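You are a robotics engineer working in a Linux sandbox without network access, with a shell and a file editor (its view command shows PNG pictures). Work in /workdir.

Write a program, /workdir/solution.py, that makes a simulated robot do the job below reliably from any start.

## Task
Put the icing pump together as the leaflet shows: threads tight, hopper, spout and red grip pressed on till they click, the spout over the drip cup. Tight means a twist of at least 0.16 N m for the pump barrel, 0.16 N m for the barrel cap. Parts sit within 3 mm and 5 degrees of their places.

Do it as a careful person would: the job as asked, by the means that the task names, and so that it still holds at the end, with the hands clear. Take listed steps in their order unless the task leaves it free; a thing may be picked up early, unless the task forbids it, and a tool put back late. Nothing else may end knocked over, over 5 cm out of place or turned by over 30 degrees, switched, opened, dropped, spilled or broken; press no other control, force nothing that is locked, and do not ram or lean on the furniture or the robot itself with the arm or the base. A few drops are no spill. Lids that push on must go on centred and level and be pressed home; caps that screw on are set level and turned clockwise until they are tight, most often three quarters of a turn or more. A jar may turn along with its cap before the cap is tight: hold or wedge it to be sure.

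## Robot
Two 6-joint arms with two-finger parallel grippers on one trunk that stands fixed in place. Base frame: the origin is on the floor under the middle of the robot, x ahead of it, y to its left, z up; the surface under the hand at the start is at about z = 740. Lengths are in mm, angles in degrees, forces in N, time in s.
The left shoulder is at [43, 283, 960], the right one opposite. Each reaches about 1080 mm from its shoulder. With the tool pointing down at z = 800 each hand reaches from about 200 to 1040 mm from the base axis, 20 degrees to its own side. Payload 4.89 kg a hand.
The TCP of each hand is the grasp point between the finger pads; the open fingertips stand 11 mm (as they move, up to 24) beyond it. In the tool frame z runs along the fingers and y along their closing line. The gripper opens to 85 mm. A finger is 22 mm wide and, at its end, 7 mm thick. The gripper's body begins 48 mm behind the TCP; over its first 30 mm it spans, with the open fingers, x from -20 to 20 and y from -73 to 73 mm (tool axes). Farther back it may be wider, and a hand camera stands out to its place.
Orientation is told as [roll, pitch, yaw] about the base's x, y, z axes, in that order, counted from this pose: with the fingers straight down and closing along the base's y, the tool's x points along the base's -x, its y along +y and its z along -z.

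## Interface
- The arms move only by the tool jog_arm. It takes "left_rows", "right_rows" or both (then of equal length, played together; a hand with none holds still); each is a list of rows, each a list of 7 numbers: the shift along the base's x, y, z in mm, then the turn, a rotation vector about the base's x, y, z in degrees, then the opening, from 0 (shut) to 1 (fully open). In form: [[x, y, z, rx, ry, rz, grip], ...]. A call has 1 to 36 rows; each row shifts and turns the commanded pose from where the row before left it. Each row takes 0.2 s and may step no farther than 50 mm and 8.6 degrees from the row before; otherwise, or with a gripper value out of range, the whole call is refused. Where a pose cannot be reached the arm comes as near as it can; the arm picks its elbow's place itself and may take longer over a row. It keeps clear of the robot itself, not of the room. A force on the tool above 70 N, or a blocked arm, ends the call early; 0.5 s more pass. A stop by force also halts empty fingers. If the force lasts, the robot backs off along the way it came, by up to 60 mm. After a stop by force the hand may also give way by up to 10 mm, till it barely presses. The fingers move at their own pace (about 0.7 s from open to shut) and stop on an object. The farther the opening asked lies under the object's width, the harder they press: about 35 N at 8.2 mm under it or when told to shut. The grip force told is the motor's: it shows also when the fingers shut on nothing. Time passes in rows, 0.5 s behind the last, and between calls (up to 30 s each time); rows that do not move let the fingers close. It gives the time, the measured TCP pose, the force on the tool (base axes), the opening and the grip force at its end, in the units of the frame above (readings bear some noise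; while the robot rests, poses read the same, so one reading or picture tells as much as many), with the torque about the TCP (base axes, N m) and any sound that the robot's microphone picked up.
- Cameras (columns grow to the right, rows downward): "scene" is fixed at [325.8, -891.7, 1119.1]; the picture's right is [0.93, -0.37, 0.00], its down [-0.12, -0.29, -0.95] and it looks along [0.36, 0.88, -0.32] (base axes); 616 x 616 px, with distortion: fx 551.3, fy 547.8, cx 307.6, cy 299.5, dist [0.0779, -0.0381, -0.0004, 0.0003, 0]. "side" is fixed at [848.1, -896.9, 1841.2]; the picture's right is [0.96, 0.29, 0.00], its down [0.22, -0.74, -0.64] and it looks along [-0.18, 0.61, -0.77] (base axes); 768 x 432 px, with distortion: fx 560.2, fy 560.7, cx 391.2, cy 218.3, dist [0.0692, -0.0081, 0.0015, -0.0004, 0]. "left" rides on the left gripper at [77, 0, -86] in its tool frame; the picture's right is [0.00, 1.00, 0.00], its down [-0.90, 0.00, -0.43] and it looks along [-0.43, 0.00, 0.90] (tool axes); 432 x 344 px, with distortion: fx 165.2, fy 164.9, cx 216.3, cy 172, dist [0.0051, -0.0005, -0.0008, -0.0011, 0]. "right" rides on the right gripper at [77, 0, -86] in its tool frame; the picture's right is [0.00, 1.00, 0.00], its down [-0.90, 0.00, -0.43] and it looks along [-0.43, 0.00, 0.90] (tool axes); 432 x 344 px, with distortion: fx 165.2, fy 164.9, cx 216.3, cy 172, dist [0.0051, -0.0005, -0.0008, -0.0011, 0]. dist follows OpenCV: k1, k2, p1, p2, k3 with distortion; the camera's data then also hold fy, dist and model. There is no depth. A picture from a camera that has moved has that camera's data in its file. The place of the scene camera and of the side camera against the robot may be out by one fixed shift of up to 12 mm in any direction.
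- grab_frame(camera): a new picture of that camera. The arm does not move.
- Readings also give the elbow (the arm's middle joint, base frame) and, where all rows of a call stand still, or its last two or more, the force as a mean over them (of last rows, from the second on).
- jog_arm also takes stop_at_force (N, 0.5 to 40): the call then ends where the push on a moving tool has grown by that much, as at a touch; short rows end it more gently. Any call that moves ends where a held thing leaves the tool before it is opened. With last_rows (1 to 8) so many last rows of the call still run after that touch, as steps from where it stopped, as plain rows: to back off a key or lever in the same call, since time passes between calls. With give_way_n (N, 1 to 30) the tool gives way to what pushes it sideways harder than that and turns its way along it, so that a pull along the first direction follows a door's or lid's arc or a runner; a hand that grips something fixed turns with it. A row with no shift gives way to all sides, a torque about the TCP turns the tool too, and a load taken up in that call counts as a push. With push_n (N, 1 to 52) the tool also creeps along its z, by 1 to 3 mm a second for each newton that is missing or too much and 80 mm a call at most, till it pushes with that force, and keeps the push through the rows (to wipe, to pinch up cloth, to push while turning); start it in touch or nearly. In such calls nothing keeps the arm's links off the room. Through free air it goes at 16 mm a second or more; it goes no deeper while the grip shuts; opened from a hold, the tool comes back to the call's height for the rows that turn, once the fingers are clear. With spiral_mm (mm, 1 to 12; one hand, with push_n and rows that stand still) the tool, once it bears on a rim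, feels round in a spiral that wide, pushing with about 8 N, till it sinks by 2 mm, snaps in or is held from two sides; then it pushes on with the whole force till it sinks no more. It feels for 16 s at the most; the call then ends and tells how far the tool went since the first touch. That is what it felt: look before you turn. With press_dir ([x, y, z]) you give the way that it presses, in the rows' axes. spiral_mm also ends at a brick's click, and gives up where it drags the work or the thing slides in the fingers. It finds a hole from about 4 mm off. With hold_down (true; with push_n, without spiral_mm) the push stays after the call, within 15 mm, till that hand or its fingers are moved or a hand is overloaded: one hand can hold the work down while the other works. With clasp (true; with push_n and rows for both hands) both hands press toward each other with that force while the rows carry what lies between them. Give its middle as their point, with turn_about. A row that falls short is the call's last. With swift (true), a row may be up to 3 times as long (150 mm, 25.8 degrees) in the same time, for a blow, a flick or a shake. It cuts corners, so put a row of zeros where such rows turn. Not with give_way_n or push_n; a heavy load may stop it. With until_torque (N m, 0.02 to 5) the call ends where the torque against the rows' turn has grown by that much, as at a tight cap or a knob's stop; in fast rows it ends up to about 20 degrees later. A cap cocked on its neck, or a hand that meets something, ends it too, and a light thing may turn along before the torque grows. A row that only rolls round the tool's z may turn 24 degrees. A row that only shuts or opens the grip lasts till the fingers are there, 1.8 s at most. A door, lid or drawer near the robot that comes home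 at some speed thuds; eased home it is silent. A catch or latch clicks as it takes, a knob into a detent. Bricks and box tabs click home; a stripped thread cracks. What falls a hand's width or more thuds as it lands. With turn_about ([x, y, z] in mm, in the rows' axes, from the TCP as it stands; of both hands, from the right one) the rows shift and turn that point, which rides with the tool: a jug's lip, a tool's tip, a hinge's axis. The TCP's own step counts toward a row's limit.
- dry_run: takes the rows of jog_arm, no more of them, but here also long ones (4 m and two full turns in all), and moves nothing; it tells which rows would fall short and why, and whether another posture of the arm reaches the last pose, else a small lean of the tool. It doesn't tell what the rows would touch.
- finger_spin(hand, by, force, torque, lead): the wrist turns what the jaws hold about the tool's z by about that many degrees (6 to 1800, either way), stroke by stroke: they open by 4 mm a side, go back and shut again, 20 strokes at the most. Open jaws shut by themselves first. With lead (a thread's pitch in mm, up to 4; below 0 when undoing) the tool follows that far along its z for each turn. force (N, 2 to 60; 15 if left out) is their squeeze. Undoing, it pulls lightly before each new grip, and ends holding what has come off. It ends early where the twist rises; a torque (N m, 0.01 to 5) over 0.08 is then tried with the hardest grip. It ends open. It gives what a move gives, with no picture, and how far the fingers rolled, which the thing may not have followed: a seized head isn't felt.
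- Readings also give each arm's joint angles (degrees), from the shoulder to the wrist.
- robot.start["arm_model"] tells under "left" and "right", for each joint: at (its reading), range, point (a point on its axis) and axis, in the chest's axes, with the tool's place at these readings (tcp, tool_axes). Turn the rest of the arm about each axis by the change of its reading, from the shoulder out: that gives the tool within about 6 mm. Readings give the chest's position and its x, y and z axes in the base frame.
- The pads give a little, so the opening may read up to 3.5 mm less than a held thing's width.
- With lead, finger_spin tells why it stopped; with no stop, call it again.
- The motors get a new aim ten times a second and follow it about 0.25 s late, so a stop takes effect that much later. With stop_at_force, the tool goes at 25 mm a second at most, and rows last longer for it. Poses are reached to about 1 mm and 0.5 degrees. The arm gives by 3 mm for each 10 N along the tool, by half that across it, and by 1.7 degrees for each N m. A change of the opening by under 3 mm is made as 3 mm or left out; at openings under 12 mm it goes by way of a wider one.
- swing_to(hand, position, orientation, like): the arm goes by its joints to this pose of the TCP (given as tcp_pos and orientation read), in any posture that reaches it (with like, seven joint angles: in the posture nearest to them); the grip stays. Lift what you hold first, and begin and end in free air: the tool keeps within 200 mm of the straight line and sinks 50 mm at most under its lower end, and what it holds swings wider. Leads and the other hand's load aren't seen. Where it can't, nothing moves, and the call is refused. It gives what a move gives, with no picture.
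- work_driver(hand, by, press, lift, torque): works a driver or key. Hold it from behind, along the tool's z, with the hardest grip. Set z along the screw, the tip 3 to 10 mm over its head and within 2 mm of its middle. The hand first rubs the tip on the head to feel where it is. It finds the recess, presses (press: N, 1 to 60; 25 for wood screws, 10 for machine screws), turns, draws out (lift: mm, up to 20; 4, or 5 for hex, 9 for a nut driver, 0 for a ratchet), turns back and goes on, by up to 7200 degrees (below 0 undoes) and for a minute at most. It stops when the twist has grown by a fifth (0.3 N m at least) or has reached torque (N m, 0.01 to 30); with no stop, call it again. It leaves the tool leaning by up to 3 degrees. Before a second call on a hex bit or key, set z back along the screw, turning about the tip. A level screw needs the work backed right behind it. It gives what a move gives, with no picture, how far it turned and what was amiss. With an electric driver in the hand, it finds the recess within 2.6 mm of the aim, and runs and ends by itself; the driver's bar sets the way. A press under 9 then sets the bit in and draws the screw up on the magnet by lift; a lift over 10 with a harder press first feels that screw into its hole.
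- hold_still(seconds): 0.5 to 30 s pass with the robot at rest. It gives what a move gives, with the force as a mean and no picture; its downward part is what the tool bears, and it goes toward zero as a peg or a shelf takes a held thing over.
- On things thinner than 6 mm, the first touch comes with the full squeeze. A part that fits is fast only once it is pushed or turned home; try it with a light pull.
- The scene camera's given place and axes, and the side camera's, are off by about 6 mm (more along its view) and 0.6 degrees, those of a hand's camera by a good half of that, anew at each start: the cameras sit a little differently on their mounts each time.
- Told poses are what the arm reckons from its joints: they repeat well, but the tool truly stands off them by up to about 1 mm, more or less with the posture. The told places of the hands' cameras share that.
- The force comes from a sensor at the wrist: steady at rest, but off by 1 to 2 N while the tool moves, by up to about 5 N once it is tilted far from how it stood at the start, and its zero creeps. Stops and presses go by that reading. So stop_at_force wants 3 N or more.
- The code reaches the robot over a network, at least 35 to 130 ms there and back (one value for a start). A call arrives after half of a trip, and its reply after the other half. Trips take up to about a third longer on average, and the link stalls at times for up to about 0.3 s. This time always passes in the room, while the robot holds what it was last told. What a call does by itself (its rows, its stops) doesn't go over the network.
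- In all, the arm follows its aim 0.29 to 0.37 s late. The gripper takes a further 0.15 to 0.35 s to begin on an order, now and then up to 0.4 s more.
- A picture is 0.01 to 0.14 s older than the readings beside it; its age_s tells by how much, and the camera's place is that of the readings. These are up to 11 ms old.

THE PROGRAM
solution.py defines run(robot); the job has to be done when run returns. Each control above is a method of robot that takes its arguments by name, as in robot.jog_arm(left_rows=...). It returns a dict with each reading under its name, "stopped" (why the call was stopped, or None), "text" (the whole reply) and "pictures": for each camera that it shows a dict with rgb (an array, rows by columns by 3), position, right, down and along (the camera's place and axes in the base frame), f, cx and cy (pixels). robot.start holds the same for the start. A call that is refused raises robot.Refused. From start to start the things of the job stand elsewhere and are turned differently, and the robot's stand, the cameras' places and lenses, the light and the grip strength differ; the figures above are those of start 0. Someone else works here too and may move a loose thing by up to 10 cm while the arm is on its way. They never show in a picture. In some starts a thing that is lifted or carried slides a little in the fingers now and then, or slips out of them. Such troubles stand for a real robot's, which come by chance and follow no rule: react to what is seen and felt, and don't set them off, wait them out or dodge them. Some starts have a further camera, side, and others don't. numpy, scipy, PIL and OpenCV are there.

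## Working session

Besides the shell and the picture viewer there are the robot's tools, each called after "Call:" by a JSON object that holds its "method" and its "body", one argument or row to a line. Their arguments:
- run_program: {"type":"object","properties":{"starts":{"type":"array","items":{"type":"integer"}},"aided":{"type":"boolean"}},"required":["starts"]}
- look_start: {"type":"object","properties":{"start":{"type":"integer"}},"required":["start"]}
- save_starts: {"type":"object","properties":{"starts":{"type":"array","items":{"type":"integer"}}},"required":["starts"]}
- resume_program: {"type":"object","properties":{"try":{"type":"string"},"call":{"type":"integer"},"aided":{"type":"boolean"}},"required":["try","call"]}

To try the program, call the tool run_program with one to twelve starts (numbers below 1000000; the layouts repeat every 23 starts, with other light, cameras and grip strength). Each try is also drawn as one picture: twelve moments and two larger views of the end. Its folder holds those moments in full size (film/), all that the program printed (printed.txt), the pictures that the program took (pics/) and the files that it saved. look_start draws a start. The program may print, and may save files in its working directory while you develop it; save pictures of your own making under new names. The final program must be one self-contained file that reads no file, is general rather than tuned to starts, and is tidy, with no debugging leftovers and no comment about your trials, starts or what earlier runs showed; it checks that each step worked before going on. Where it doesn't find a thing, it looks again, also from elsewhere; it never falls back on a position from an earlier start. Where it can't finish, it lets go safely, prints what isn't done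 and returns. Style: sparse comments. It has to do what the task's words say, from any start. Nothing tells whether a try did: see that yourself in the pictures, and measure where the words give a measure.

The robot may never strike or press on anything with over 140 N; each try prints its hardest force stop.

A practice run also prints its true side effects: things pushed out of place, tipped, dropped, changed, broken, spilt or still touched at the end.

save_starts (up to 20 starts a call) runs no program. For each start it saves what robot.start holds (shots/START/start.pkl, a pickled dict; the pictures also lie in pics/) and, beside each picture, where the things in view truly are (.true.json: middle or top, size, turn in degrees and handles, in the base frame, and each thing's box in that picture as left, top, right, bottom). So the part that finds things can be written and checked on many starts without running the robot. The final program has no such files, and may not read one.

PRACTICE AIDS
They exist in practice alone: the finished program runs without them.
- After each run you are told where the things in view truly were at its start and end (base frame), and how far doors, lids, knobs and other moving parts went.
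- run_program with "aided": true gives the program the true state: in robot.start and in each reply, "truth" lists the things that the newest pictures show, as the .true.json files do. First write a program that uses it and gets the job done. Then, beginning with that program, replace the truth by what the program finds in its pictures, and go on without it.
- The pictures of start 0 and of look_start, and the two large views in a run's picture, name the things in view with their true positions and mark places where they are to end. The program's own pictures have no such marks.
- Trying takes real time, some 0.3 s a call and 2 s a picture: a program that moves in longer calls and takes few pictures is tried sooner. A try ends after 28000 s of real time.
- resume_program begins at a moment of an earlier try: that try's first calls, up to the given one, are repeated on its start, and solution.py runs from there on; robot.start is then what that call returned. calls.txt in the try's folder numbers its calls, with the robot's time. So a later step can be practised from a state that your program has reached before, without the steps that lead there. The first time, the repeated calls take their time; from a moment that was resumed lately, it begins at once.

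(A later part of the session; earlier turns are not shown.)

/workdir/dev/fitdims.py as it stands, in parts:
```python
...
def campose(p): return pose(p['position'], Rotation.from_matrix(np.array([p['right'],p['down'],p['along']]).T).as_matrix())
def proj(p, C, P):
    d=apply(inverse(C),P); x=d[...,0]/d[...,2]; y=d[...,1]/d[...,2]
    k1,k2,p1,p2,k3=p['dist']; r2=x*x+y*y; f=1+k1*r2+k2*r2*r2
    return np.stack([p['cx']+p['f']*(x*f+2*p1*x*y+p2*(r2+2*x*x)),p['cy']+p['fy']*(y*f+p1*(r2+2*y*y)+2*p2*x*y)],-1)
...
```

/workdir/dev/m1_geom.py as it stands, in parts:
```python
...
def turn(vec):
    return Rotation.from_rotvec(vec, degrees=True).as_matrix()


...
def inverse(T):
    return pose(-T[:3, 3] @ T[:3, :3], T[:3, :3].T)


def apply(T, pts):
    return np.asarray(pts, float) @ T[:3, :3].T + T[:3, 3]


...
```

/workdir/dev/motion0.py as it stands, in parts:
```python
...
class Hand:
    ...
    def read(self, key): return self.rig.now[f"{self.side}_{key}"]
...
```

Call:
{"method": "run_program", "body": {
  "starts": [35,36,37,38,39,40,41,42,43,44,45],
  "aided": true
}}

```text
start 35: the program ran to its end; ended at 163 s after 86 calls; force stops 0; side effects: none; picture: runs/015_start35/film.png
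truly, at the start (base frame, mm): pump base middle [704.0, -13.0, 777.0], turned 69.0 degrees; inlet valve middle [545.0, 164.0, 769.0], turned -68.0 degrees; outlet valve middle [616.0, 196.0, 769.0], turned 93.0 degrees; gasket ring middle [624.0, 266.0, 754.0], turned -156.0 degrees; hopper lid middle [569.0, 379.0, 765.0], turned 74.0 degrees; drip cup middle [727.0, 229.0, 765.0], turned -75.0 degrees; piston middle [674.0, -354.0, 800.0], turned 87.0 degrees; stroke collar middle [519.0, -302.0, 751.0], turned -95.0 degrees; hopper middle [724.0, 398.0, 794.0], turned 52.0 degrees; pump barrel middle [848.0, -436.0, 762.0], turned -100.0 degrees; barrel cap middle [573.0, -212.0, 758.0], turned 83.0 degrees; plunger grip middle [781.0, -358.0, 765.0], turned 159.0 degrees; spout middle [734.0, -471.0, 760.0], turned -119.0 degrees; hopper board middle [675.0, 290.0, 751.0], turned -90.0 degrees; barrel board middle [675.0, -330.0, 756.0], turned -90.0 degrees; pump leaflet middle [935.0, -20.0, 873.0], turned -90.0 degrees
truly, at the end (base frame, mm): pump base middle [704.0, -13.0, 777.0], turned 69.0 degrees; inlet valve middle [545.0, 164.0, 769.0], turned -68.0 degrees; outlet valve middle [616.0, 196.0, 769.0], turned 93.0 degrees; gasket ring middle [624.0, 266.0, 754.0], turned -156.0 degrees; hopper lid middle [569.0, 379.0, 765.0], turned 74.0 degrees; drip cup middle [727.0, 229.0, 765.0], turned -75.0 degrees; piston middle [674.0, -354.0, 800.0], turned 87.0 degrees; stroke collar middle [519.0, -302.0, 751.0], turned -95.0 degrees; hopper middle [724.0, 398.0, 794.0], turned 52.0 degrees; pump barrel middle [848.0, -436.0, 762.0], turned -100.0 degrees; barrel cap middle [573.0, -212.0, 758.0], turned 83.0 degrees; plunger grip middle [781.0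, -358.0, 765.0], turned 159.0 degrees; spout middle [734.0, -471.0, 760.0], turned -119.0 degrees; barrel board middle [675.0, -330.0, 756.0], turned -90.0 degrees

start 36: the program ran to its end; ended at 163 s after 86 calls; force stops 0; side effects: none; picture: runs/015_start36/film.png
truly, at the start (base frame, mm): pump base middle [533.0, -22.0, 777.0], turned -83.0 degrees; inlet valve middle [796.0, 243.0, 759.0], turned -56.0 degrees; outlet valve middle [630.0, 168.0, 769.0], turned -104.0 degrees; gasket ring middle [722.0, 189.0, 754.0], turned -61.0 degrees; hopper lid middle [543.0, 290.0, 765.0], turned 98.0 degrees; drip cup middle [716.0, 265.0, 765.0], turned 3.0 degrees; piston middle [688.0, -255.0, 800.0], turned 101.0 degrees; stroke collar middle [525.0, -281.0, 747.0], turned 40.0 degrees; hopper middle [664.0, 366.0, 794.0], turned 13.0 degrees; pump barrel middle [850.0, -272.0, 764.0], turned 7.0 degrees; barrel cap middle [859.0, -372.0, 748.0], turned 105.0 degrees; plunger grip middle [582.0, -452.0, 765.0], turned -106.0 degrees; spout middle [687.0, -487.0, 758.0], turned -33.0 degrees; hopper board middle [635.0, 284.0, 751.0], turned -86.0 degrees; barrel board middle [691.0, -342.0, 756.0], turned -88.0 degrees; pump leaflet middle [941.0, -23.0, 873.0], turned -88.0 degrees
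truly, at the end (base frame, mm): pump base middle [533.0, -22.0, 777.0], turned -83.0 degrees; inlet valve middle [796.0, 243.0, 759.0], turned -56.0 degrees; outlet valve middle [630.0, 168.0, 769.0], turned -104.0 degrees; gasket ring middle [722.0, 189.0, 754.0], turned -61.0 degrees; hopper lid middle [543.0, 290.0, 765.0], turned 98.0 degrees; drip cup middle [716.0, 265.0, 765.0], turned 3.0 degrees; piston middle [688.0, -255.0, 800.0], turned 101.0 degrees; stroke collar middle [525.0, -281.0, 747.0], turned 40.0 degrees; hopper middle [664.0, 366.0, 794.0], turned 13.0 degrees; pump barrel middle [850.0, -272.0, 764.0], turned 7.0 degrees; barrel cap middle [859.0, -372.0, 748.0], turned 105.0 degrees; plunger grip middle [582.0, -452.0, 765.0], turned -106.0 degrees; spout middle [687.0, -487.0, 758.0], turned -33.0 degrees; barrel board middle [691.0, -342.0, 756.0], turned -88.0 degrees; hopper board middle [635.0, 284.0, 751.0], turned -86.0 degrees

start 37: the program ran to its end; ended at 164 s after 86 calls; force stops 0; side effects: none; picture: runs/015_start37/film.png
truly, at the start (base frame, mm): pump base middle [626.0, 53.0, 777.0], turned -176.0 degrees; inlet valve middle [575.0, 483.0, 769.0], turned 86.0 degrees; outlet valve middle [717.0, 267.0, 769.0], turned -73.0 degrees; gasket ring middle [697.0, 358.0, 754.0], turned -160.0 degrees; hopper lid middle [562.0, 380.0, 762.0], turned -122.0 degrees; drip cup middle [787.0, 274.0, 765.0], turned 101.0 degrees; piston middle [791.0, -232.0, 800.0], turned -26.0 degrees; stroke collar middle [633.0, -230.0, 757.0], turned -90.0 degrees; hopper middle [725.0, 511.0, 794.0], turned 3.0 degrees; pump barrel middle [683.0, -385.0, 761.0], turned -72.0 degrees; barrel cap middle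 [600.0, -97.0, 755.0], turned -146.0 degrees; plunger grip middle [548.0, -369.0, 755.0], turned 104.0 degrees; spout middle [882.0, -300.0, 757.0], turned 163.0 degrees; hopper board middle [715.0, 385.0, 751.0], turned -87.0 degrees; pump leaflet middle [989.0, 90.0, 873.0], turned -91.0 degrees; barrel board middle [725.0, -230.0, 756.0], turned -90.0 degrees
truly, at the end (base frame, mm): pump base middle [626.0, 53.0, 777.0], turned -176.0 degrees; inlet valve middle [575.0, 483.0, 769.0], turned 86.0 degrees; outlet valve middle [717.0, 267.0, 769.0], turned -73.0 degrees; gasket ring middle [697.0, 358.0, 754.0], turned -160.0 degrees; hopper lid middle [562.0, 380.0, 762.0], turned -122.0 degrees; drip cup middle [787.0, 274.0, 765.0], turned 101.0 degrees; piston middle [791.0, -232.0, 800.0], turned -26.0 degrees; stroke collar middle [633.0, -230.0, 757.0], turned -90.0 degrees; hopper middle [725.0, 511.0, 794.0], turned 3.0 degrees; pump barrel middle [683.0, -385.0, 761.0], turned -72.0 degrees; barrel cap middle [600.0, -97.0, 755.0], turned -146.0 degrees; plunger grip middle [548.0, -369.0, 755.0], turned 104.0 degrees; spout middle [882.0, -300.0, 757.0], turned 163.0 degrees; hopper board middle [715.0, 385.0, 751.0], turned -87.0 degrees

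start 38: the program ran to its end; ended at 163 s after 86 calls; force stops 0; side effects: none; picture: runs/015_start38/film.png
truly, at the start (base frame, mm): pump base middle [612.0, 26.0, 777.0], turned -103.0 degrees; inlet valve middle [503.0, 203.0, 759.0], turned 65.0 degrees; outlet valve middle [738.0, 323.0, 769.0], turned 147.0 degrees; gasket ring middle [650.0, 235.0, 754.0], turned 52.0 degrees; hopper lid middle [495.0, 337.0, 756.0], turned -12.0 degrees; drip cup middle [747.0, 236.0, 765.0], turned 31.0 degrees; piston middle [745.0, -347.0, 800.0], turned -107.0 degrees; stroke collar middle [511.0, -343.0, 751.0], turned -83.0 degrees; hopper middle [622.0, 378.0, 794.0], turned 80.0 degrees; pump barrel middle [846.0, -257.0, 761.0], turned 30.0 degrees; barrel cap middle [750.0, -462.0, 748.0], turned -103.0 degrees; plunger grip middle [921.0, -260.0, 755.0], turned 47.0 degrees; spout middle [825.0, -412.0, 758.0], turned -51.0 degrees; barrel board middle [666.0, -300.0, 756.0], turned -84.0 degrees; hopper board middle [675.0, 340.0, 751.0], turned -90.0 degrees
truly, at the end (base frame, mm): pump base middle [612.0, 26.0, 777.0], turned -103.0 degrees; inlet valve middle [503.0, 203.0, 759.0], turned 65.0 degrees; outlet valve middle [738.0, 323.0, 769.0], turned 147.0 degrees; gasket ring middle [650.0, 235.0, 754.0], turned 52.0 degrees; hopper lid middle [495.0, 337.0, 756.0], turned -12.0 degrees; drip cup middle [747.0, 236.0, 765.0], turned 31.0 degrees; piston middle [745.0, -347.0, 800.0], turned -107.0 degrees; stroke collar middle [511.0, -343.0, 751.0], turned -83.0 degrees; hopper middle [622.0, 378.0, 794.0], turned 80.0 degrees; pump barrel middle [846.0, -257.0, 761.0], turned 30.0 degrees; barrel cap middle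 [750.0, -462.0, 748.0], turned -103.0 degrees; plunger grip middle [921.0, -260.0, 755.0], turned 47.0 degrees; spout middle [825.0, -412.0, 758.0], turned -51.0 degrees; hopper board middle [675.0, 340.0, 751.0], turned -90.0 degrees

start 39: the program ran to its end; ended at 175 s after 86 calls; force stops 0; side effects: none; picture: runs/015_start39/film.png
truly, at the start (base frame, mm): pump base middle [613.0, 11.0, 777.0], turned 29.0 degrees; inlet valve middle [520.0, 287.0, 759.0], turned -67.0 degrees; outlet valve middle [706.0, 240.0, 769.0], turned -154.0 degrees; gasket ring middle [624.0, 309.0, 754.0], turned 85.0 degrees; hopper lid middle [525.0, 416.0, 763.0], turned 90.0 degrees; drip cup middle [760.0, 265.0, 765.0], turned -90.0 degrees; piston middle [703.0, -219.0, 800.0], turned -45.0 degrees; stroke collar middle [512.0, -263.0, 751.0], turned 86.0 degrees; hopper middle [710.0, 439.0, 794.0], turned 83.0 degrees; pump barrel middle [804.0, -379.0, 770.0], turned 87.0 degrees; barrel cap middle [519.0, -381.0, 753.0], turned -7.0 degrees; plunger grip middle [791.0, -280.0, 765.0], turned 63.0 degrees; spout middle [625.0, -462.0, 752.0], turned -143.0 degrees; barrel board middle [675.0, -280.0, 756.0], turned -86.0 degrees; hopper board middle [675.0, 340.0, 751.0], turned -90.0 degrees
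truly, at the end (base frame, mm): pump base middle [613.0, 11.0, 777.0], turned 29.0 degrees; inlet valve middle [520.0, 287.0, 759.0], turned -67.0 degrees; outlet valve middle [706.0, 240.0, 769.0], turned -154.0 degrees; gasket ring middle [624.0, 309.0, 754.0], turned 85.0 degrees; hopper lid middle [525.0, 416.0, 763.0], turned 90.0 degrees; drip cup middle [760.0, 265.0, 765.0], turned -90.0 degrees; piston middle [703.0, -219.0, 800.0], turned -45.0 degrees; stroke collar middle [512.0, -263.0, 751.0], turned 86.0 degrees; hopper middle [710.0, 439.0, 794.0], turned 83.0 degrees; pump barrel middle [804.0, -379.0, 770.0], turned 87.0 degrees; barrel cap middle [519.0, -381.0, 753.0], turned -7.0 degrees; plunger grip middle [791.0, -280.0, 765.0], turned 63.0 degrees; spout middle [625.0, -462.0, 752.0], turned -143.0 degrees; hopper board middle [675.0, 340.0, 751.0], turned -90.0 degrees

start 40: the program ran to its end; ended at 173 s after 86 calls; force stops 0; side effects: none; picture: runs/015_start40/film.png
truly, at the start (base frame, mm): pump base middle [602.0, 25.0, 777.0], turned 46.0 degrees; inlet valve middle [569.0, 444.0, 769.0], turned 175.0 degrees; outlet valve middle [619.0, 223.0, 769.0], turned -142.0 degrees; gasket ring middle [641.0, 366.0, 754.0], turned 99.0 degrees; hopper lid middle [490.0, 363.0, 755.0], turned 178.0 degrees; drip cup middle [686.0, 218.0, 765.0], turned 169.0 degrees; piston middle [672.0, -284.0, 800.0], turned -166.0 degrees; stroke collar middle [518.0, -331.0, 751.0], turned 85.0 degrees; hopper middle [720.0, 458.0, 794.0], turned 96.0 degrees; pump barrel middle [765.0, -212.0, 787.0], turned -88.0 degrees; barrel cap middle [513.0, -189.0, 753.0], turned -54.0 degrees; plunger grip middle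 [554.0, -420.0, 765.0], turned -10.0 degrees; spout middle [819.0, -307.0, 757.0], turned -149.0 degrees; hopper board middle [677.0, 336.0, 751.0], turned -92.0 degrees; barrel board middle [677.0, -291.0, 756.0], turned -88.0 degrees; pump leaflet middle [935.0, 30.0, 873.0], turned -90.0 degrees
truly, at the end (base frame, mm): pump base middle [602.0, 25.0, 777.0], turned 46.0 degrees; inlet valve middle [569.0, 444.0, 769.0], turned 175.0 degrees; outlet valve middle [619.0, 223.0, 769.0], turned -142.0 degrees; gasket ring middle [641.0, 366.0, 754.0], turned 99.0 degrees; hopper lid middle [490.0, 363.0, 755.0], turned 178.0 degrees; drip cup middle [686.0, 218.0, 765.0], turned 169.0 degrees; piston middle [672.0, -284.0, 800.0], turned -166.0 degrees; stroke collar middle [518.0, -331.0, 751.0], turned 85.0 degrees; hopper middle [720.0, 458.0, 794.0], turned 96.0 degrees; pump barrel middle [765.0, -212.0, 787.0], turned -88.0 degrees; barrel cap middle [513.0, -189.0, 753.0], turned -54.0 degrees; plunger grip middle [554.0, -420.0, 765.0], turned -10.0 degrees; spout middle [819.0, -307.0, 757.0], turned -149.0 degrees; hopper board middle [677.0, 336.0, 751.0], turned -92.0 degrees

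start 41: the program ran to its end; ended at 170 s after 86 calls; force stops 0; side effects: none; picture: runs/015_start41/film.png
truly, at the start (base frame, mm): pump base middle [723.0, 71.0, 777.0], turned -79.0 degrees; inlet valve middle [535.0, 275.0, 750.0], turned -95.0 degrees; outlet valve middle [658.0, 273.0, 769.0], turned -96.0 degrees; gasket ring middle [673.0, 362.0, 754.0], turned 43.0 degrees; hopper lid middle [537.0, 404.0, 755.0], turned 115.0 degrees; drip cup middle [787.0, 262.0, 765.0], turned 79.0 degrees; piston middle [726.0, -283.0, 800.0], turned -5.0 degrees; stroke collar middle [618.0, -290.0, 757.0], turned -106.0 degrees; hopper middle [671.0, 489.0, 794.0], turned 82.0 degrees; pump barrel middle [816.0, -197.0, 772.0], turned 166.0 degrees; barrel cap middle [546.0, -97.0, 748.0], turned 105.0 degrees; plunger grip middle [656.0, -429.0, 755.0], turned 9.0 degrees; spout middle [914.0, -341.0, 752.0], turned -66.0 degrees; barrel board middle [725.0, -230.0, 756.0], turned -90.0 degrees; hopper board middle [725.0, 390.0, 751.0], turned -90.0 degrees
truly, at the end (base frame, mm): pump base middle [723.0, 71.0, 777.0], turned -79.0 degrees; inlet valve middle [535.0, 275.0, 750.0], turned -95.0 degrees; outlet valve middle [658.0, 273.0, 769.0], turned -96.0 degrees; gasket ring middle [673.0, 362.0, 754.0], turned 43.0 degrees; hopper lid middle [537.0, 404.0, 755.0], turned 115.0 degrees; drip cup middle [787.0, 262.0, 765.0], turned 79.0 degrees; piston middle [726.0, -283.0, 800.0], turned -5.0 degrees; stroke collar middle [618.0, -290.0, 757.0], turned -106.0 degrees; hopper middle [671.0, 489.0, 794.0], turned 82.0 degrees; pump barrel middle [816.0, -197.0, 772.0], turned 166.0 degrees; barrel cap middle [546.0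, -97.0, 748.0], turned 105.0 degrees; plunger grip middle [656.0, -429.0, 755.0], turned 9.0 degrees; spout middle [914.0, -341.0, 752.0], turned -66.0 degrees; hopper board middle [725.0, 390.0, 751.0], turned -90.0 degrees

start 42: the program ran to its end; ended at 164 s after 86 calls; force stops 0; side effects: none; picture: runs/015_start42/film.png
truly, at the start (base frame, mm): pump base middle [692.0, 44.0, 777.0], turned -110.0 degrees; inlet valve middle [840.0, 522.0, 759.0], turned 36.0 degrees; outlet valve middle [837.0, 350.0, 769.0], turned 24.0 degrees; gasket ring middle [748.0, 292.0, 754.0], turned -50.0 degrees; hopper lid middle [587.0, 388.0, 760.0], turned 82.0 degrees; drip cup middle [851.0, 300.0, 765.0], turned -88.0 degrees; piston middle [770.0, -189.0, 800.0], turned -84.0 degrees; stroke collar middle [633.0, -338.0, 757.0], turned -32.0 degrees; hopper middle [836.0, 434.0, 794.0], turned -88.0 degrees; pump barrel middle [894.0, -281.0, 762.0], turned 89.0 degrees; barrel cap middle [628.0, -166.0, 758.0], turned -26.0 degrees; plunger grip middle [888.0, -392.0, 755.0], turned -100.0 degrees; spout middle [825.0, -424.0, 757.0], turned 86.0 degrees; barrel board middle [726.0, -294.0, 756.0], turned -98.0 degrees; hopper board middle [763.0, 372.0, 751.0], turned -88.0 degrees
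truly, at the end (base frame, mm): pump base middle [692.0, 44.0, 777.0], turned -110.0 degrees; inlet valve middle [840.0, 522.0, 759.0], turned 36.0 degrees; outlet valve middle [837.0, 350.0, 769.0], turned 24.0 degrees; gasket ring middle [748.0, 292.0, 754.0], turned -50.0 degrees; hopper lid middle [587.0, 388.0, 760.0], turned 82.0 degrees; drip cup middle [851.0, 300.0, 765.0], turned -88.0 degrees; piston middle [770.0, -189.0, 800.0], turned -84.0 degrees; stroke collar middle [633.0, -338.0, 757.0], turned -32.0 degrees; hopper middle [836.0, 434.0, 794.0], turned -88.0 degrees; pump barrel middle [894.0, -281.0, 762.0], turned 89.0 degrees; barrel cap middle [628.0, -166.0, 758.0], turned -26.0 degrees; plunger grip middle [888.0, -392.0, 755.0], turned -100.0 degrees; spout middle [825.0, -424.0, 757.0], turned 86.0 degrees

start 43: the program ran to its end; ended at 168 s after 85 calls; force stops 0; side effects: none; picture: runs/015_start43/film.png
truly, at the start (base frame, mm): pump base middle [619.0, -41.0, 777.0], turned -19.0 degrees; inlet valve middle [612.0, 144.0, 759.0], turned -151.0 degrees; outlet valve middle [648.0, 239.0, 769.0], turned -124.0 degrees; gasket ring middle [715.0, 275.0, 754.0], turned -90.0 degrees; hopper lid middle [609.0, 315.0, 765.0], turned -3.0 degrees; drip cup middle [789.0, 220.0, 765.0], turned 147.0 degrees; piston middle [729.0, -292.0, 800.0], turned -156.0 degrees; stroke collar middle [564.0, -299.0, 747.0], turned -155.0 degrees; hopper middle [800.0, 350.0, 794.0], turned -90.0 degrees; pump barrel middle [589.0, -492.0, 762.0], turned -47.0 degrees; barrel cap middle [631.0, -279.0, 758.0], turned -94.0 degrees; plunger grip middle [671.0, -525.0, 755.0], turned 68.0 degrees; spout middle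 [906.0, -308.0, 757.0], turned -16.0 degrees; barrel board middle [725.0, -330.0, 756.0], turned -90.0 degrees; hopper board middle [725.0, 290.0, 751.0], turned -90.0 degrees
truly, at the end (base frame, mm): pump base middle [619.0, -41.0, 777.0], turned -19.0 degrees; inlet valve middle [612.0, 144.0, 759.0], turned -151.0 degrees; outlet valve middle [648.0, 239.0, 769.0], turned -124.0 degrees; gasket ring middle [715.0, 275.0, 754.0], turned -90.0 degrees; hopper lid middle [609.0, 315.0, 765.0], turned -3.0 degrees; drip cup middle [789.0, 220.0, 765.0], turned 147.0 degrees; piston middle [729.0, -292.0, 800.0], turned -156.0 degrees; stroke collar middle [564.0, -299.0, 747.0], turned -155.0 degrees; hopper middle [800.0, 350.0, 794.0], turned -90.0 degrees; pump barrel middle [589.0, -492.0, 762.0], turned -47.0 degrees; barrel cap middle [631.0, -279.0, 758.0], turned -94.0 degrees; plunger grip middle [671.0, -525.0, 755.0], turned 68.0 degrees; spout middle [906.0, -308.0, 757.0], turned -16.0 degrees

start 44: the program ran to its end; ended at 157 s after 85 calls; force stops 0; side effects: none; picture: runs/015_start44/film.png
truly, at the start (base frame, mm): pump base middle [732.0, -64.0, 777.0], turned 9.0 degrees; inlet valve middle [932.0, 214.0, 759.0], turned 81.0 degrees; outlet valve middle [714.0, 212.0, 769.0], turned -143.0 degrees; gasket ring middle [730.0, 118.0, 754.0], turned -51.0 degrees; hopper lid middle [622.0, 239.0, 763.0], turned 64.0 degrees; drip cup middle [824.0, 122.0, 765.0], turned 21.0 degrees; piston middle [735.0, -285.0, 800.0], turned -74.0 degrees; stroke collar middle [596.0, -419.0, 751.0], turned -94.0 degrees; hopper middle [762.0, 337.0, 794.0], turned 36.0 degrees; pump barrel middle [933.0, -516.0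, 761.0], turned -18.0 degrees; barrel cap middle [873.0, -370.0, 758.0], turned -127.0 degrees; plunger grip middle [994.0, -376.0, 755.0], turned -64.0 degrees; spout middle [863.0, -573.0, 752.0], turned -76.0 degrees; barrel board middle [754.0, -391.0, 756.0], turned -86.0 degrees; hopper board middle [775.0, 240.0, 751.0], turned -90.0 degrees
truly, at the end (base frame, mm): pump base middle [732.0, -64.0, 777.0], turned 9.0 degrees; inlet valve middle [932.0, 214.0, 759.0], turned 81.0 degrees; outlet valve middle [714.0, 212.0, 769.0], turned -143.0 degrees; gasket ring middle [730.0, 118.0, 754.0], turned -51.0 degrees; hopper lid middle [622.0, 239.0, 763.0], turned 64.0 degrees; drip cup middle [824.0, 122.0, 765.0], turned 21.0 degrees; piston middle [735.0, -285.0, 800.0], turned -74.0 degrees; stroke collar middle [596.0, -419.0, 751.0], turned -94.0 degrees; hopper middle [762.0, 337.0, 794.0], turned 36.0 degrees; pump barrel middle [933.0, -516.0, 761.0], turned -18.0 degrees; barrel cap middle [873.0, -370.0, 758.0], turned -127.0 degrees; plunger grip middle [994.0, -376.0, 755.0], turned -64.0 degrees; spout middle [863.0, -573.0, 752.0], turned -76.0 degrees

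start 45: the program ran to its end; ended at 170 s after 87 calls; force stops 0; side effects: none; picture: runs/015_start45/film.png
truly, at the start (base frame, mm): pump base middle [553.0, 25.0, 777.0], turned -155.0 degrees; inlet valve middle [860.0, 308.0, 750.0], turned 141.0 degrees; outlet valve middle [700.0, 306.0, 769.0], turned 170.0 degrees; gasket ring middle [630.0, 299.0, 754.0], turned 176.0 degrees; hopper lid middle [491.0, 385.0, 760.0], turned -3.0 degrees; drip cup middle [708.0, 251.0, 765.0], turned 170.0 degrees; piston middle [600.0, -276.0, 800.0], turned 57.0 degrees; stroke collar middle [514.0, -320.0, 747.0], turned 30.0 degrees; hopper middle [739.0, 431.0, 794.0], turned 111.0 degrees; pump barrel middle [827.0, -234.0, 767.0], turned -58.0 degrees; barrel cap middle [668.0, -438.0, 748.0], turned 71.0 degrees; plunger grip middle [577.0, -396.0, 765.0], turned -19.0 degrees; spout middle [813.0, -345.0, 789.0], turned 46.0 degrees; hopper board middle [669.0, 327.0, 751.0], turned -87.0 degrees; barrel board middle [675.0, -280.0, 756.0], turned -90.0 degrees; pump leaflet middle [935.0, 30.0, 873.0], turned -90.0 degrees
truly, at the end (base frame, mm): pump base middle [553.0, 25.0, 777.0], turned -155.0 degrees; inlet valve middle [860.0, 308.0, 750.0], turned 141.0 degrees; outlet valve middle [700.0, 306.0, 769.0], turned 170.0 degrees; gasket ring middle [630.0, 299.0, 754.0], turned 176.0 degrees; hopper lid middle [491.0, 385.0, 760.0], turned -3.0 degrees; drip cup middle [708.0, 251.0, 765.0], turned 170.0 degrees; piston middle [600.0, -276.0, 800.0], turned 57.0 degrees; stroke collar middle [514.0, -320.0, 747.0], turned 30.0 degrees; hopper middle [739.0, 431.0, 794.0], turned 111.0 degrees; pump barrel middle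 [827.0, -234.0, 767.0], turned -58.0 degrees; barrel cap middle [668.0, -438.0, 748.0], turned 71.0 degrees; plunger grip middle [577.0, -396.0, 765.0], turned -19.0 degrees; spout middle [813.0, -345.0, 789.0], turned 46.0 degrees; hopper board middle [669.0, 327.0, 751.0], turned -87.0 degrees
```

```bash
cd /workdir
cat runs/01[45]*/printed.txt | sort | uniq -c | head; python - <<'E'
import pickle
d=pickle.load(open('runs/015_start40/log.pkl','rb'))
for n,t in d['truth'].items(): print(n,{k:v for k,v in t.items() if k not in('name','box')})
E
```

```text
pump base {'centre': [602.0, 25.0, 777.0], 'size': [260.0, 160.0, 74.0], 'yaw': 46.0, 'tilt': 0, 'foot_top_z': [740.0, 814.0]}
inlet valve {'centre': [569.0, 444.0, 769.0], 'size': [24.0, 24.0, 38.0], 'yaw': 175.0, 'tilt': 0, 'foot_top_z': [750.0, 788.0]}
outlet valve {'centre': [619.0, 223.0, 769.0], 'size': [16.0, 16.0, 38.0], 'yaw': -142.0, 'tilt': 0, 'foot_top_z': [750.0, 788.0]}
gasket ring {'centre': [641.0, 366.0, 754.0], 'size': [52.0, 52.0, 9.0], 'yaw': 99.0, 'tilt': 0, 'foot_top_z': [750.0, 759.0]}
hopper lid {'centre': [490.0, 363.0, 755.0], 'size': [92.0, 92.0, 30.0], 'yaw': 178.0, 'tilt': 0, 'foot_top_z': [740.0, 770.0]}
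drip cup {'centre': [686.0, 218.0, 765.0], 'size': [49.0, 49.0, 30.0], 'yaw': 169.0, 'tilt': 0, 'foot_top_z': [750.0, 780.0]}
piston {'centre': [672.0, -284.0, 800.0], 'size': [30.0, 30.0, 100.0], 'yaw': -166.0, 'tilt': 0, 'foot_top_z': [750.0, 850.0]}
stroke collar {'centre': [518.0, -331.0, 751.0], 'size': [24.0, 24.0, 14.0], 'yaw': 85.0, 'tilt': 90, 'foot_top_z': [735.0, 767.0]}
hopper {'centre': [720.0, 458.0, 794.0], 'size': [88.0, 88.0, 88.0], 'yaw': 96.0, 'tilt': 0, 'foot_top_z': [750.0, 838.0]}
pump barrel {'centre': [765.0, -212.0, 787.0], 'size': [45.0, 45.0, 75.0], 'yaw': -88.0, 'tilt': 0, 'foot_top_z': [750.0, 825.0]}
barrel cap {'centre': [513.0, -189.0, 753.0], 'size': [50.0, 50.0, 16.0], 'yaw': -54.0, 'tilt': 13, 'foot_top_z': [738.0, 769.0]}
plunger grip {'centre': [554.0, -420.0, 765.0], 'size': [36.0, 36.0, 30.0], 'yaw': -10.0, 'tilt': 0, 'foot_top_z': [750.0, 780.0]}
spout {'centre': [819.0, -307.0, 757.0], 'size': [36.0, 101.0, 79.0], 'yaw': -149.0, 'tilt': 90, 'foot_top_z': [737.0, 777.0]}
barrel board {'centre': [677.0, -291.0, 756.0], 'size': [260.0, 280.0, 32.0], 'yaw': -88.0, 'tilt': 0, 'foot_top_z': [740.0, 772.0]}
pump leaflet {'centre': [935.0, 30.0, 873.0], 'size': [420.0, 193.0, 265.0], 'yaw': -90.0, 'tilt': 0, 'foot_top_z': [740.0, 1005.0]}
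hopper board {'centre': [677.0, 336.0, 751.0], 'size': [260.0, 280.0, 22.0], 'yaw': -92.0, 'tilt': 0, 'foot_top_z': [740.0, 762.0]}
```

```bash
cd /workdir; cat dev/base0.py | head -40; cat > dev/data.py <<'E'
import pickle, glob, re
def load(s):
    f=sorted(glob.glob(f'/workdir/runs/01[345]_start{s}/log.pkl'))[0]
    return pickle.load(open(f,'rb'))
ALL=[0]+list(range(24,46))
E
python - <<'E'
import sys; sys.path.insert(0,'dev')
from data import *
exec(open('dev/fitdims.py').read())
import collections
offs={'plunger grip':[(0,0,8)],'inlet valve':[(0,0,-10)],'outlet valve':[(0,0,-10)],'stroke collar':[(8,0,3),(-8,0,3)],'gasket ring':[(22,0,3),(-22,0,3),(0,22,3)],'barrel cap':[(12,0,5),(-12,0,5)],'hopper lid':[(25,0,-4),(-25,0,-4)],'drip cup':[(0,0,0)],'piston':[(9,0,-37),(-9,0,-37)],'pump barrel':[(0,0,0)],'barrel board':[(50,60,-6),(-60,30,-6),(-80,-70,-6)]}
C=collections.defaultdict(list)
for s in ALL:
    d=load(s); T=d['truth']
    for side in('left','right'):
        L=[l for l in d['log'] if l['side']==side]
        px=np.concatenate([l['pic']['rgb'][:190].reshape(-1,3) for l in L if l['tag']=='survey']).astype(float)
        sat=np.ptp(px,axis=1)/np.maximum(px.max(1),1); k=(px.max(1)>110)&(px.max(1)<240)&(sat<0.25)
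        wb=np.median(px[k]/px[k].mean(1,keepdims=True),0); lum=np.median(px[k].mean(1))
        C['wb'].append([*wb,lum/255])
        for l in L:
            p=l['pic']; Cm=campose(p)
            for n,o in list(offs.items())+[('plate',None)]:
                if n=='plate': P=np.array(T['pump base']['centre'])+np.array([[-50,-45,-19],[0,-50,-19]])@turn(Z*T['pump base']['yaw']).T
                elif n in T: P=np.array(T[n]['centre'])+np.array(o)
                else: continue
                if (apply(inverse(Cm),P)[:,2]>330).any() or (apply(inverse(Cm),P)[:,2]<50).any(): continue
                for u,v in proj(p,Cm,P):
                    if 5<u<427 and 5<v<190: C[n].append(p['rgb'][int(v+.5),int(u+.5)]/wb/255)
print('wb',np.percentile(C.pop('wb'),[0,10,50,90,100],axis=0).round(2).tolist())
for n,c in C.items():
    h=cv2.cvtColor(np.float32(c)[None],cv2.COLOR_RGB2HSV)[0]; h[:,0]=(h[:,0]+60)%360-60
    print(n,len(c),[np.percentile(h[:,k],[10,25,50,75,90]).round(2 if k else 0).tolist() for k in range(3)])
E
```

```text
import numpy as np, cv2, pickle, time
from scipy.spatial.transform import Rotation as Rot
R0 = np.diag([-1.0, 1.0, -1.0])
def rpy(o): return Rot.from_euler('xyz', o, degrees=True).as_matrix() @ R0
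def rv(v): return Rot.from_rotvec(v, degrees=True).as_matrix()
CAM = np.array([77., 0, -86])
class Bot:
    def __init__(s, robot):
        s.r = robot; s.last = robot.start; s.grip = {'left': 1.0, 'right': 1.0}
    def pos(s, h): return np.array(s.last[h + '_tcp_pos'], float)
    def rot(s, h): return rpy(s.last[h + '_orientation'])
    def jog(s, **k):
        s.last = s.r.jog_arm(**k)
        if s.last['stopped']: print('STOPPED', s.last['stopped'])
        return s.last
    def move(s, h, p, R=None, g=None, step=40, ang=8, **k):
        if g is not None: s.grip[h] = g
        d = np.array(p, float) - s.pos(h)
        w = Rot.from_matrix(R @ s.rot(h).T).as_rotvec(degrees=True) if R is not None else np.zeros(3)
        n = int(max(1, np.ceil(np.linalg.norm(d) / step), np.ceil(np.linalg.norm(w) / ang)))
        rows = [[*(d / n), *(w / n), s.grip[h]]] * n
        rows = [[float(x) for x in r] for r in rows]
        for i in range(0, n, 36):
            s.jog(**{h + '_rows': rows[i:i + 36]}, **k)
        return s.last
    def pic(s, c):
        return s.r.grab_frame(camera=c)['pictures'][c]
wb [[0.99, 0.98, 0.91, 0.55], [1.01, 1.0, 0.92, 0.59], [1.03, 1.01, 0.96, 0.62], [1.07, 1.02, 0.99, 0.65], [1.09, 1.03, 1.02, 0.66]]
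inlet valve 207 [[2.0, 3.0, 3.0, 4.0, 5.0], [0.6, 0.69, 0.75, 0.81, 0.85], [0.31, 0.35, 0.42, 0.51, 0.61]]
plate 662 [[-1.0, 1.0, 3.0, 4.0, 5.0], [0.27, 0.37, 0.47, 0.57, 0.62], [0.39, 0.45, 0.52, 0.59, 0.66]]
outlet valve 198 [[133.0, 136.0, 139.0, 140.0, 142.0], [0.53, 0.58, 0.64, 0.69, 0.73], [0.23, 0.27, 0.31, 0.36, 0.44]]
gasket ring 541 [[210.0, 210.0, 211.0, 212.0, 212.0], [0.52, 0.59, 0.64, 0.69, 0.71], [0.42, 0.53, 0.64, 0.77, 0.85]]
drip cup 182 [[32.0, 35.0, 40.0, 46.0, 64.0], [0.03, 0.04, 0.06, 0.08, 0.1], [0.34, 0.41, 0.5, 0.58, 0.65]]
hopper lid 258 [[36.0, 39.0, 45.0, 53.0, 161.0], [0.02, 0.03, 0.05, 0.06, 0.08], [0.69, 0.74, 0.81, 0.88, 0.94]]
barrel board 483 [[199.0, 200.0, 202.0, 204.0, 205.0], [0.23, 0.25, 0.26, 0.28, 0.29], [0.4, 0.46, 0.51, 0.57, 0.6]]
stroke collar 316 [[40.0, 42.0, 44.0, 45.0, 47.0], [0.28, 0.54, 0.66, 0.76, 0.84], [0.29, 0.52, 0.77, 0.87, 0.93]]
piston 353 [[35.0, 38.0, 43.0, 56.0, 150.0], [0.02, 0.04, 0.05, 0.07, 0.09], [0.45, 0.59, 0.74, 0.84, 0.91]]
pump barrel 177 [[144.0, 160.0, 172.0, 184.0, 196.0], [0.04, 0.05, 0.05, 0.06, 0.07], [0.52, 0.59, 0.66, 0.72, 0.78]]
plunger grip 157 [[1.0, 2.0, 3.0, 4.0, 5.0], [0.55, 0.65, 0.74, 0.77, 0.78], [0.6, 0.69, 0.76, 0.81, 0.86]]
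barrel cap 356 [[-3.0, 38.0, 113.0, 220.0, 250.0], [0.01, 0.02, 0.03, 0.04, 0.06], [0.17, 0.19, 0.23, 0.29, 0.35]]
```

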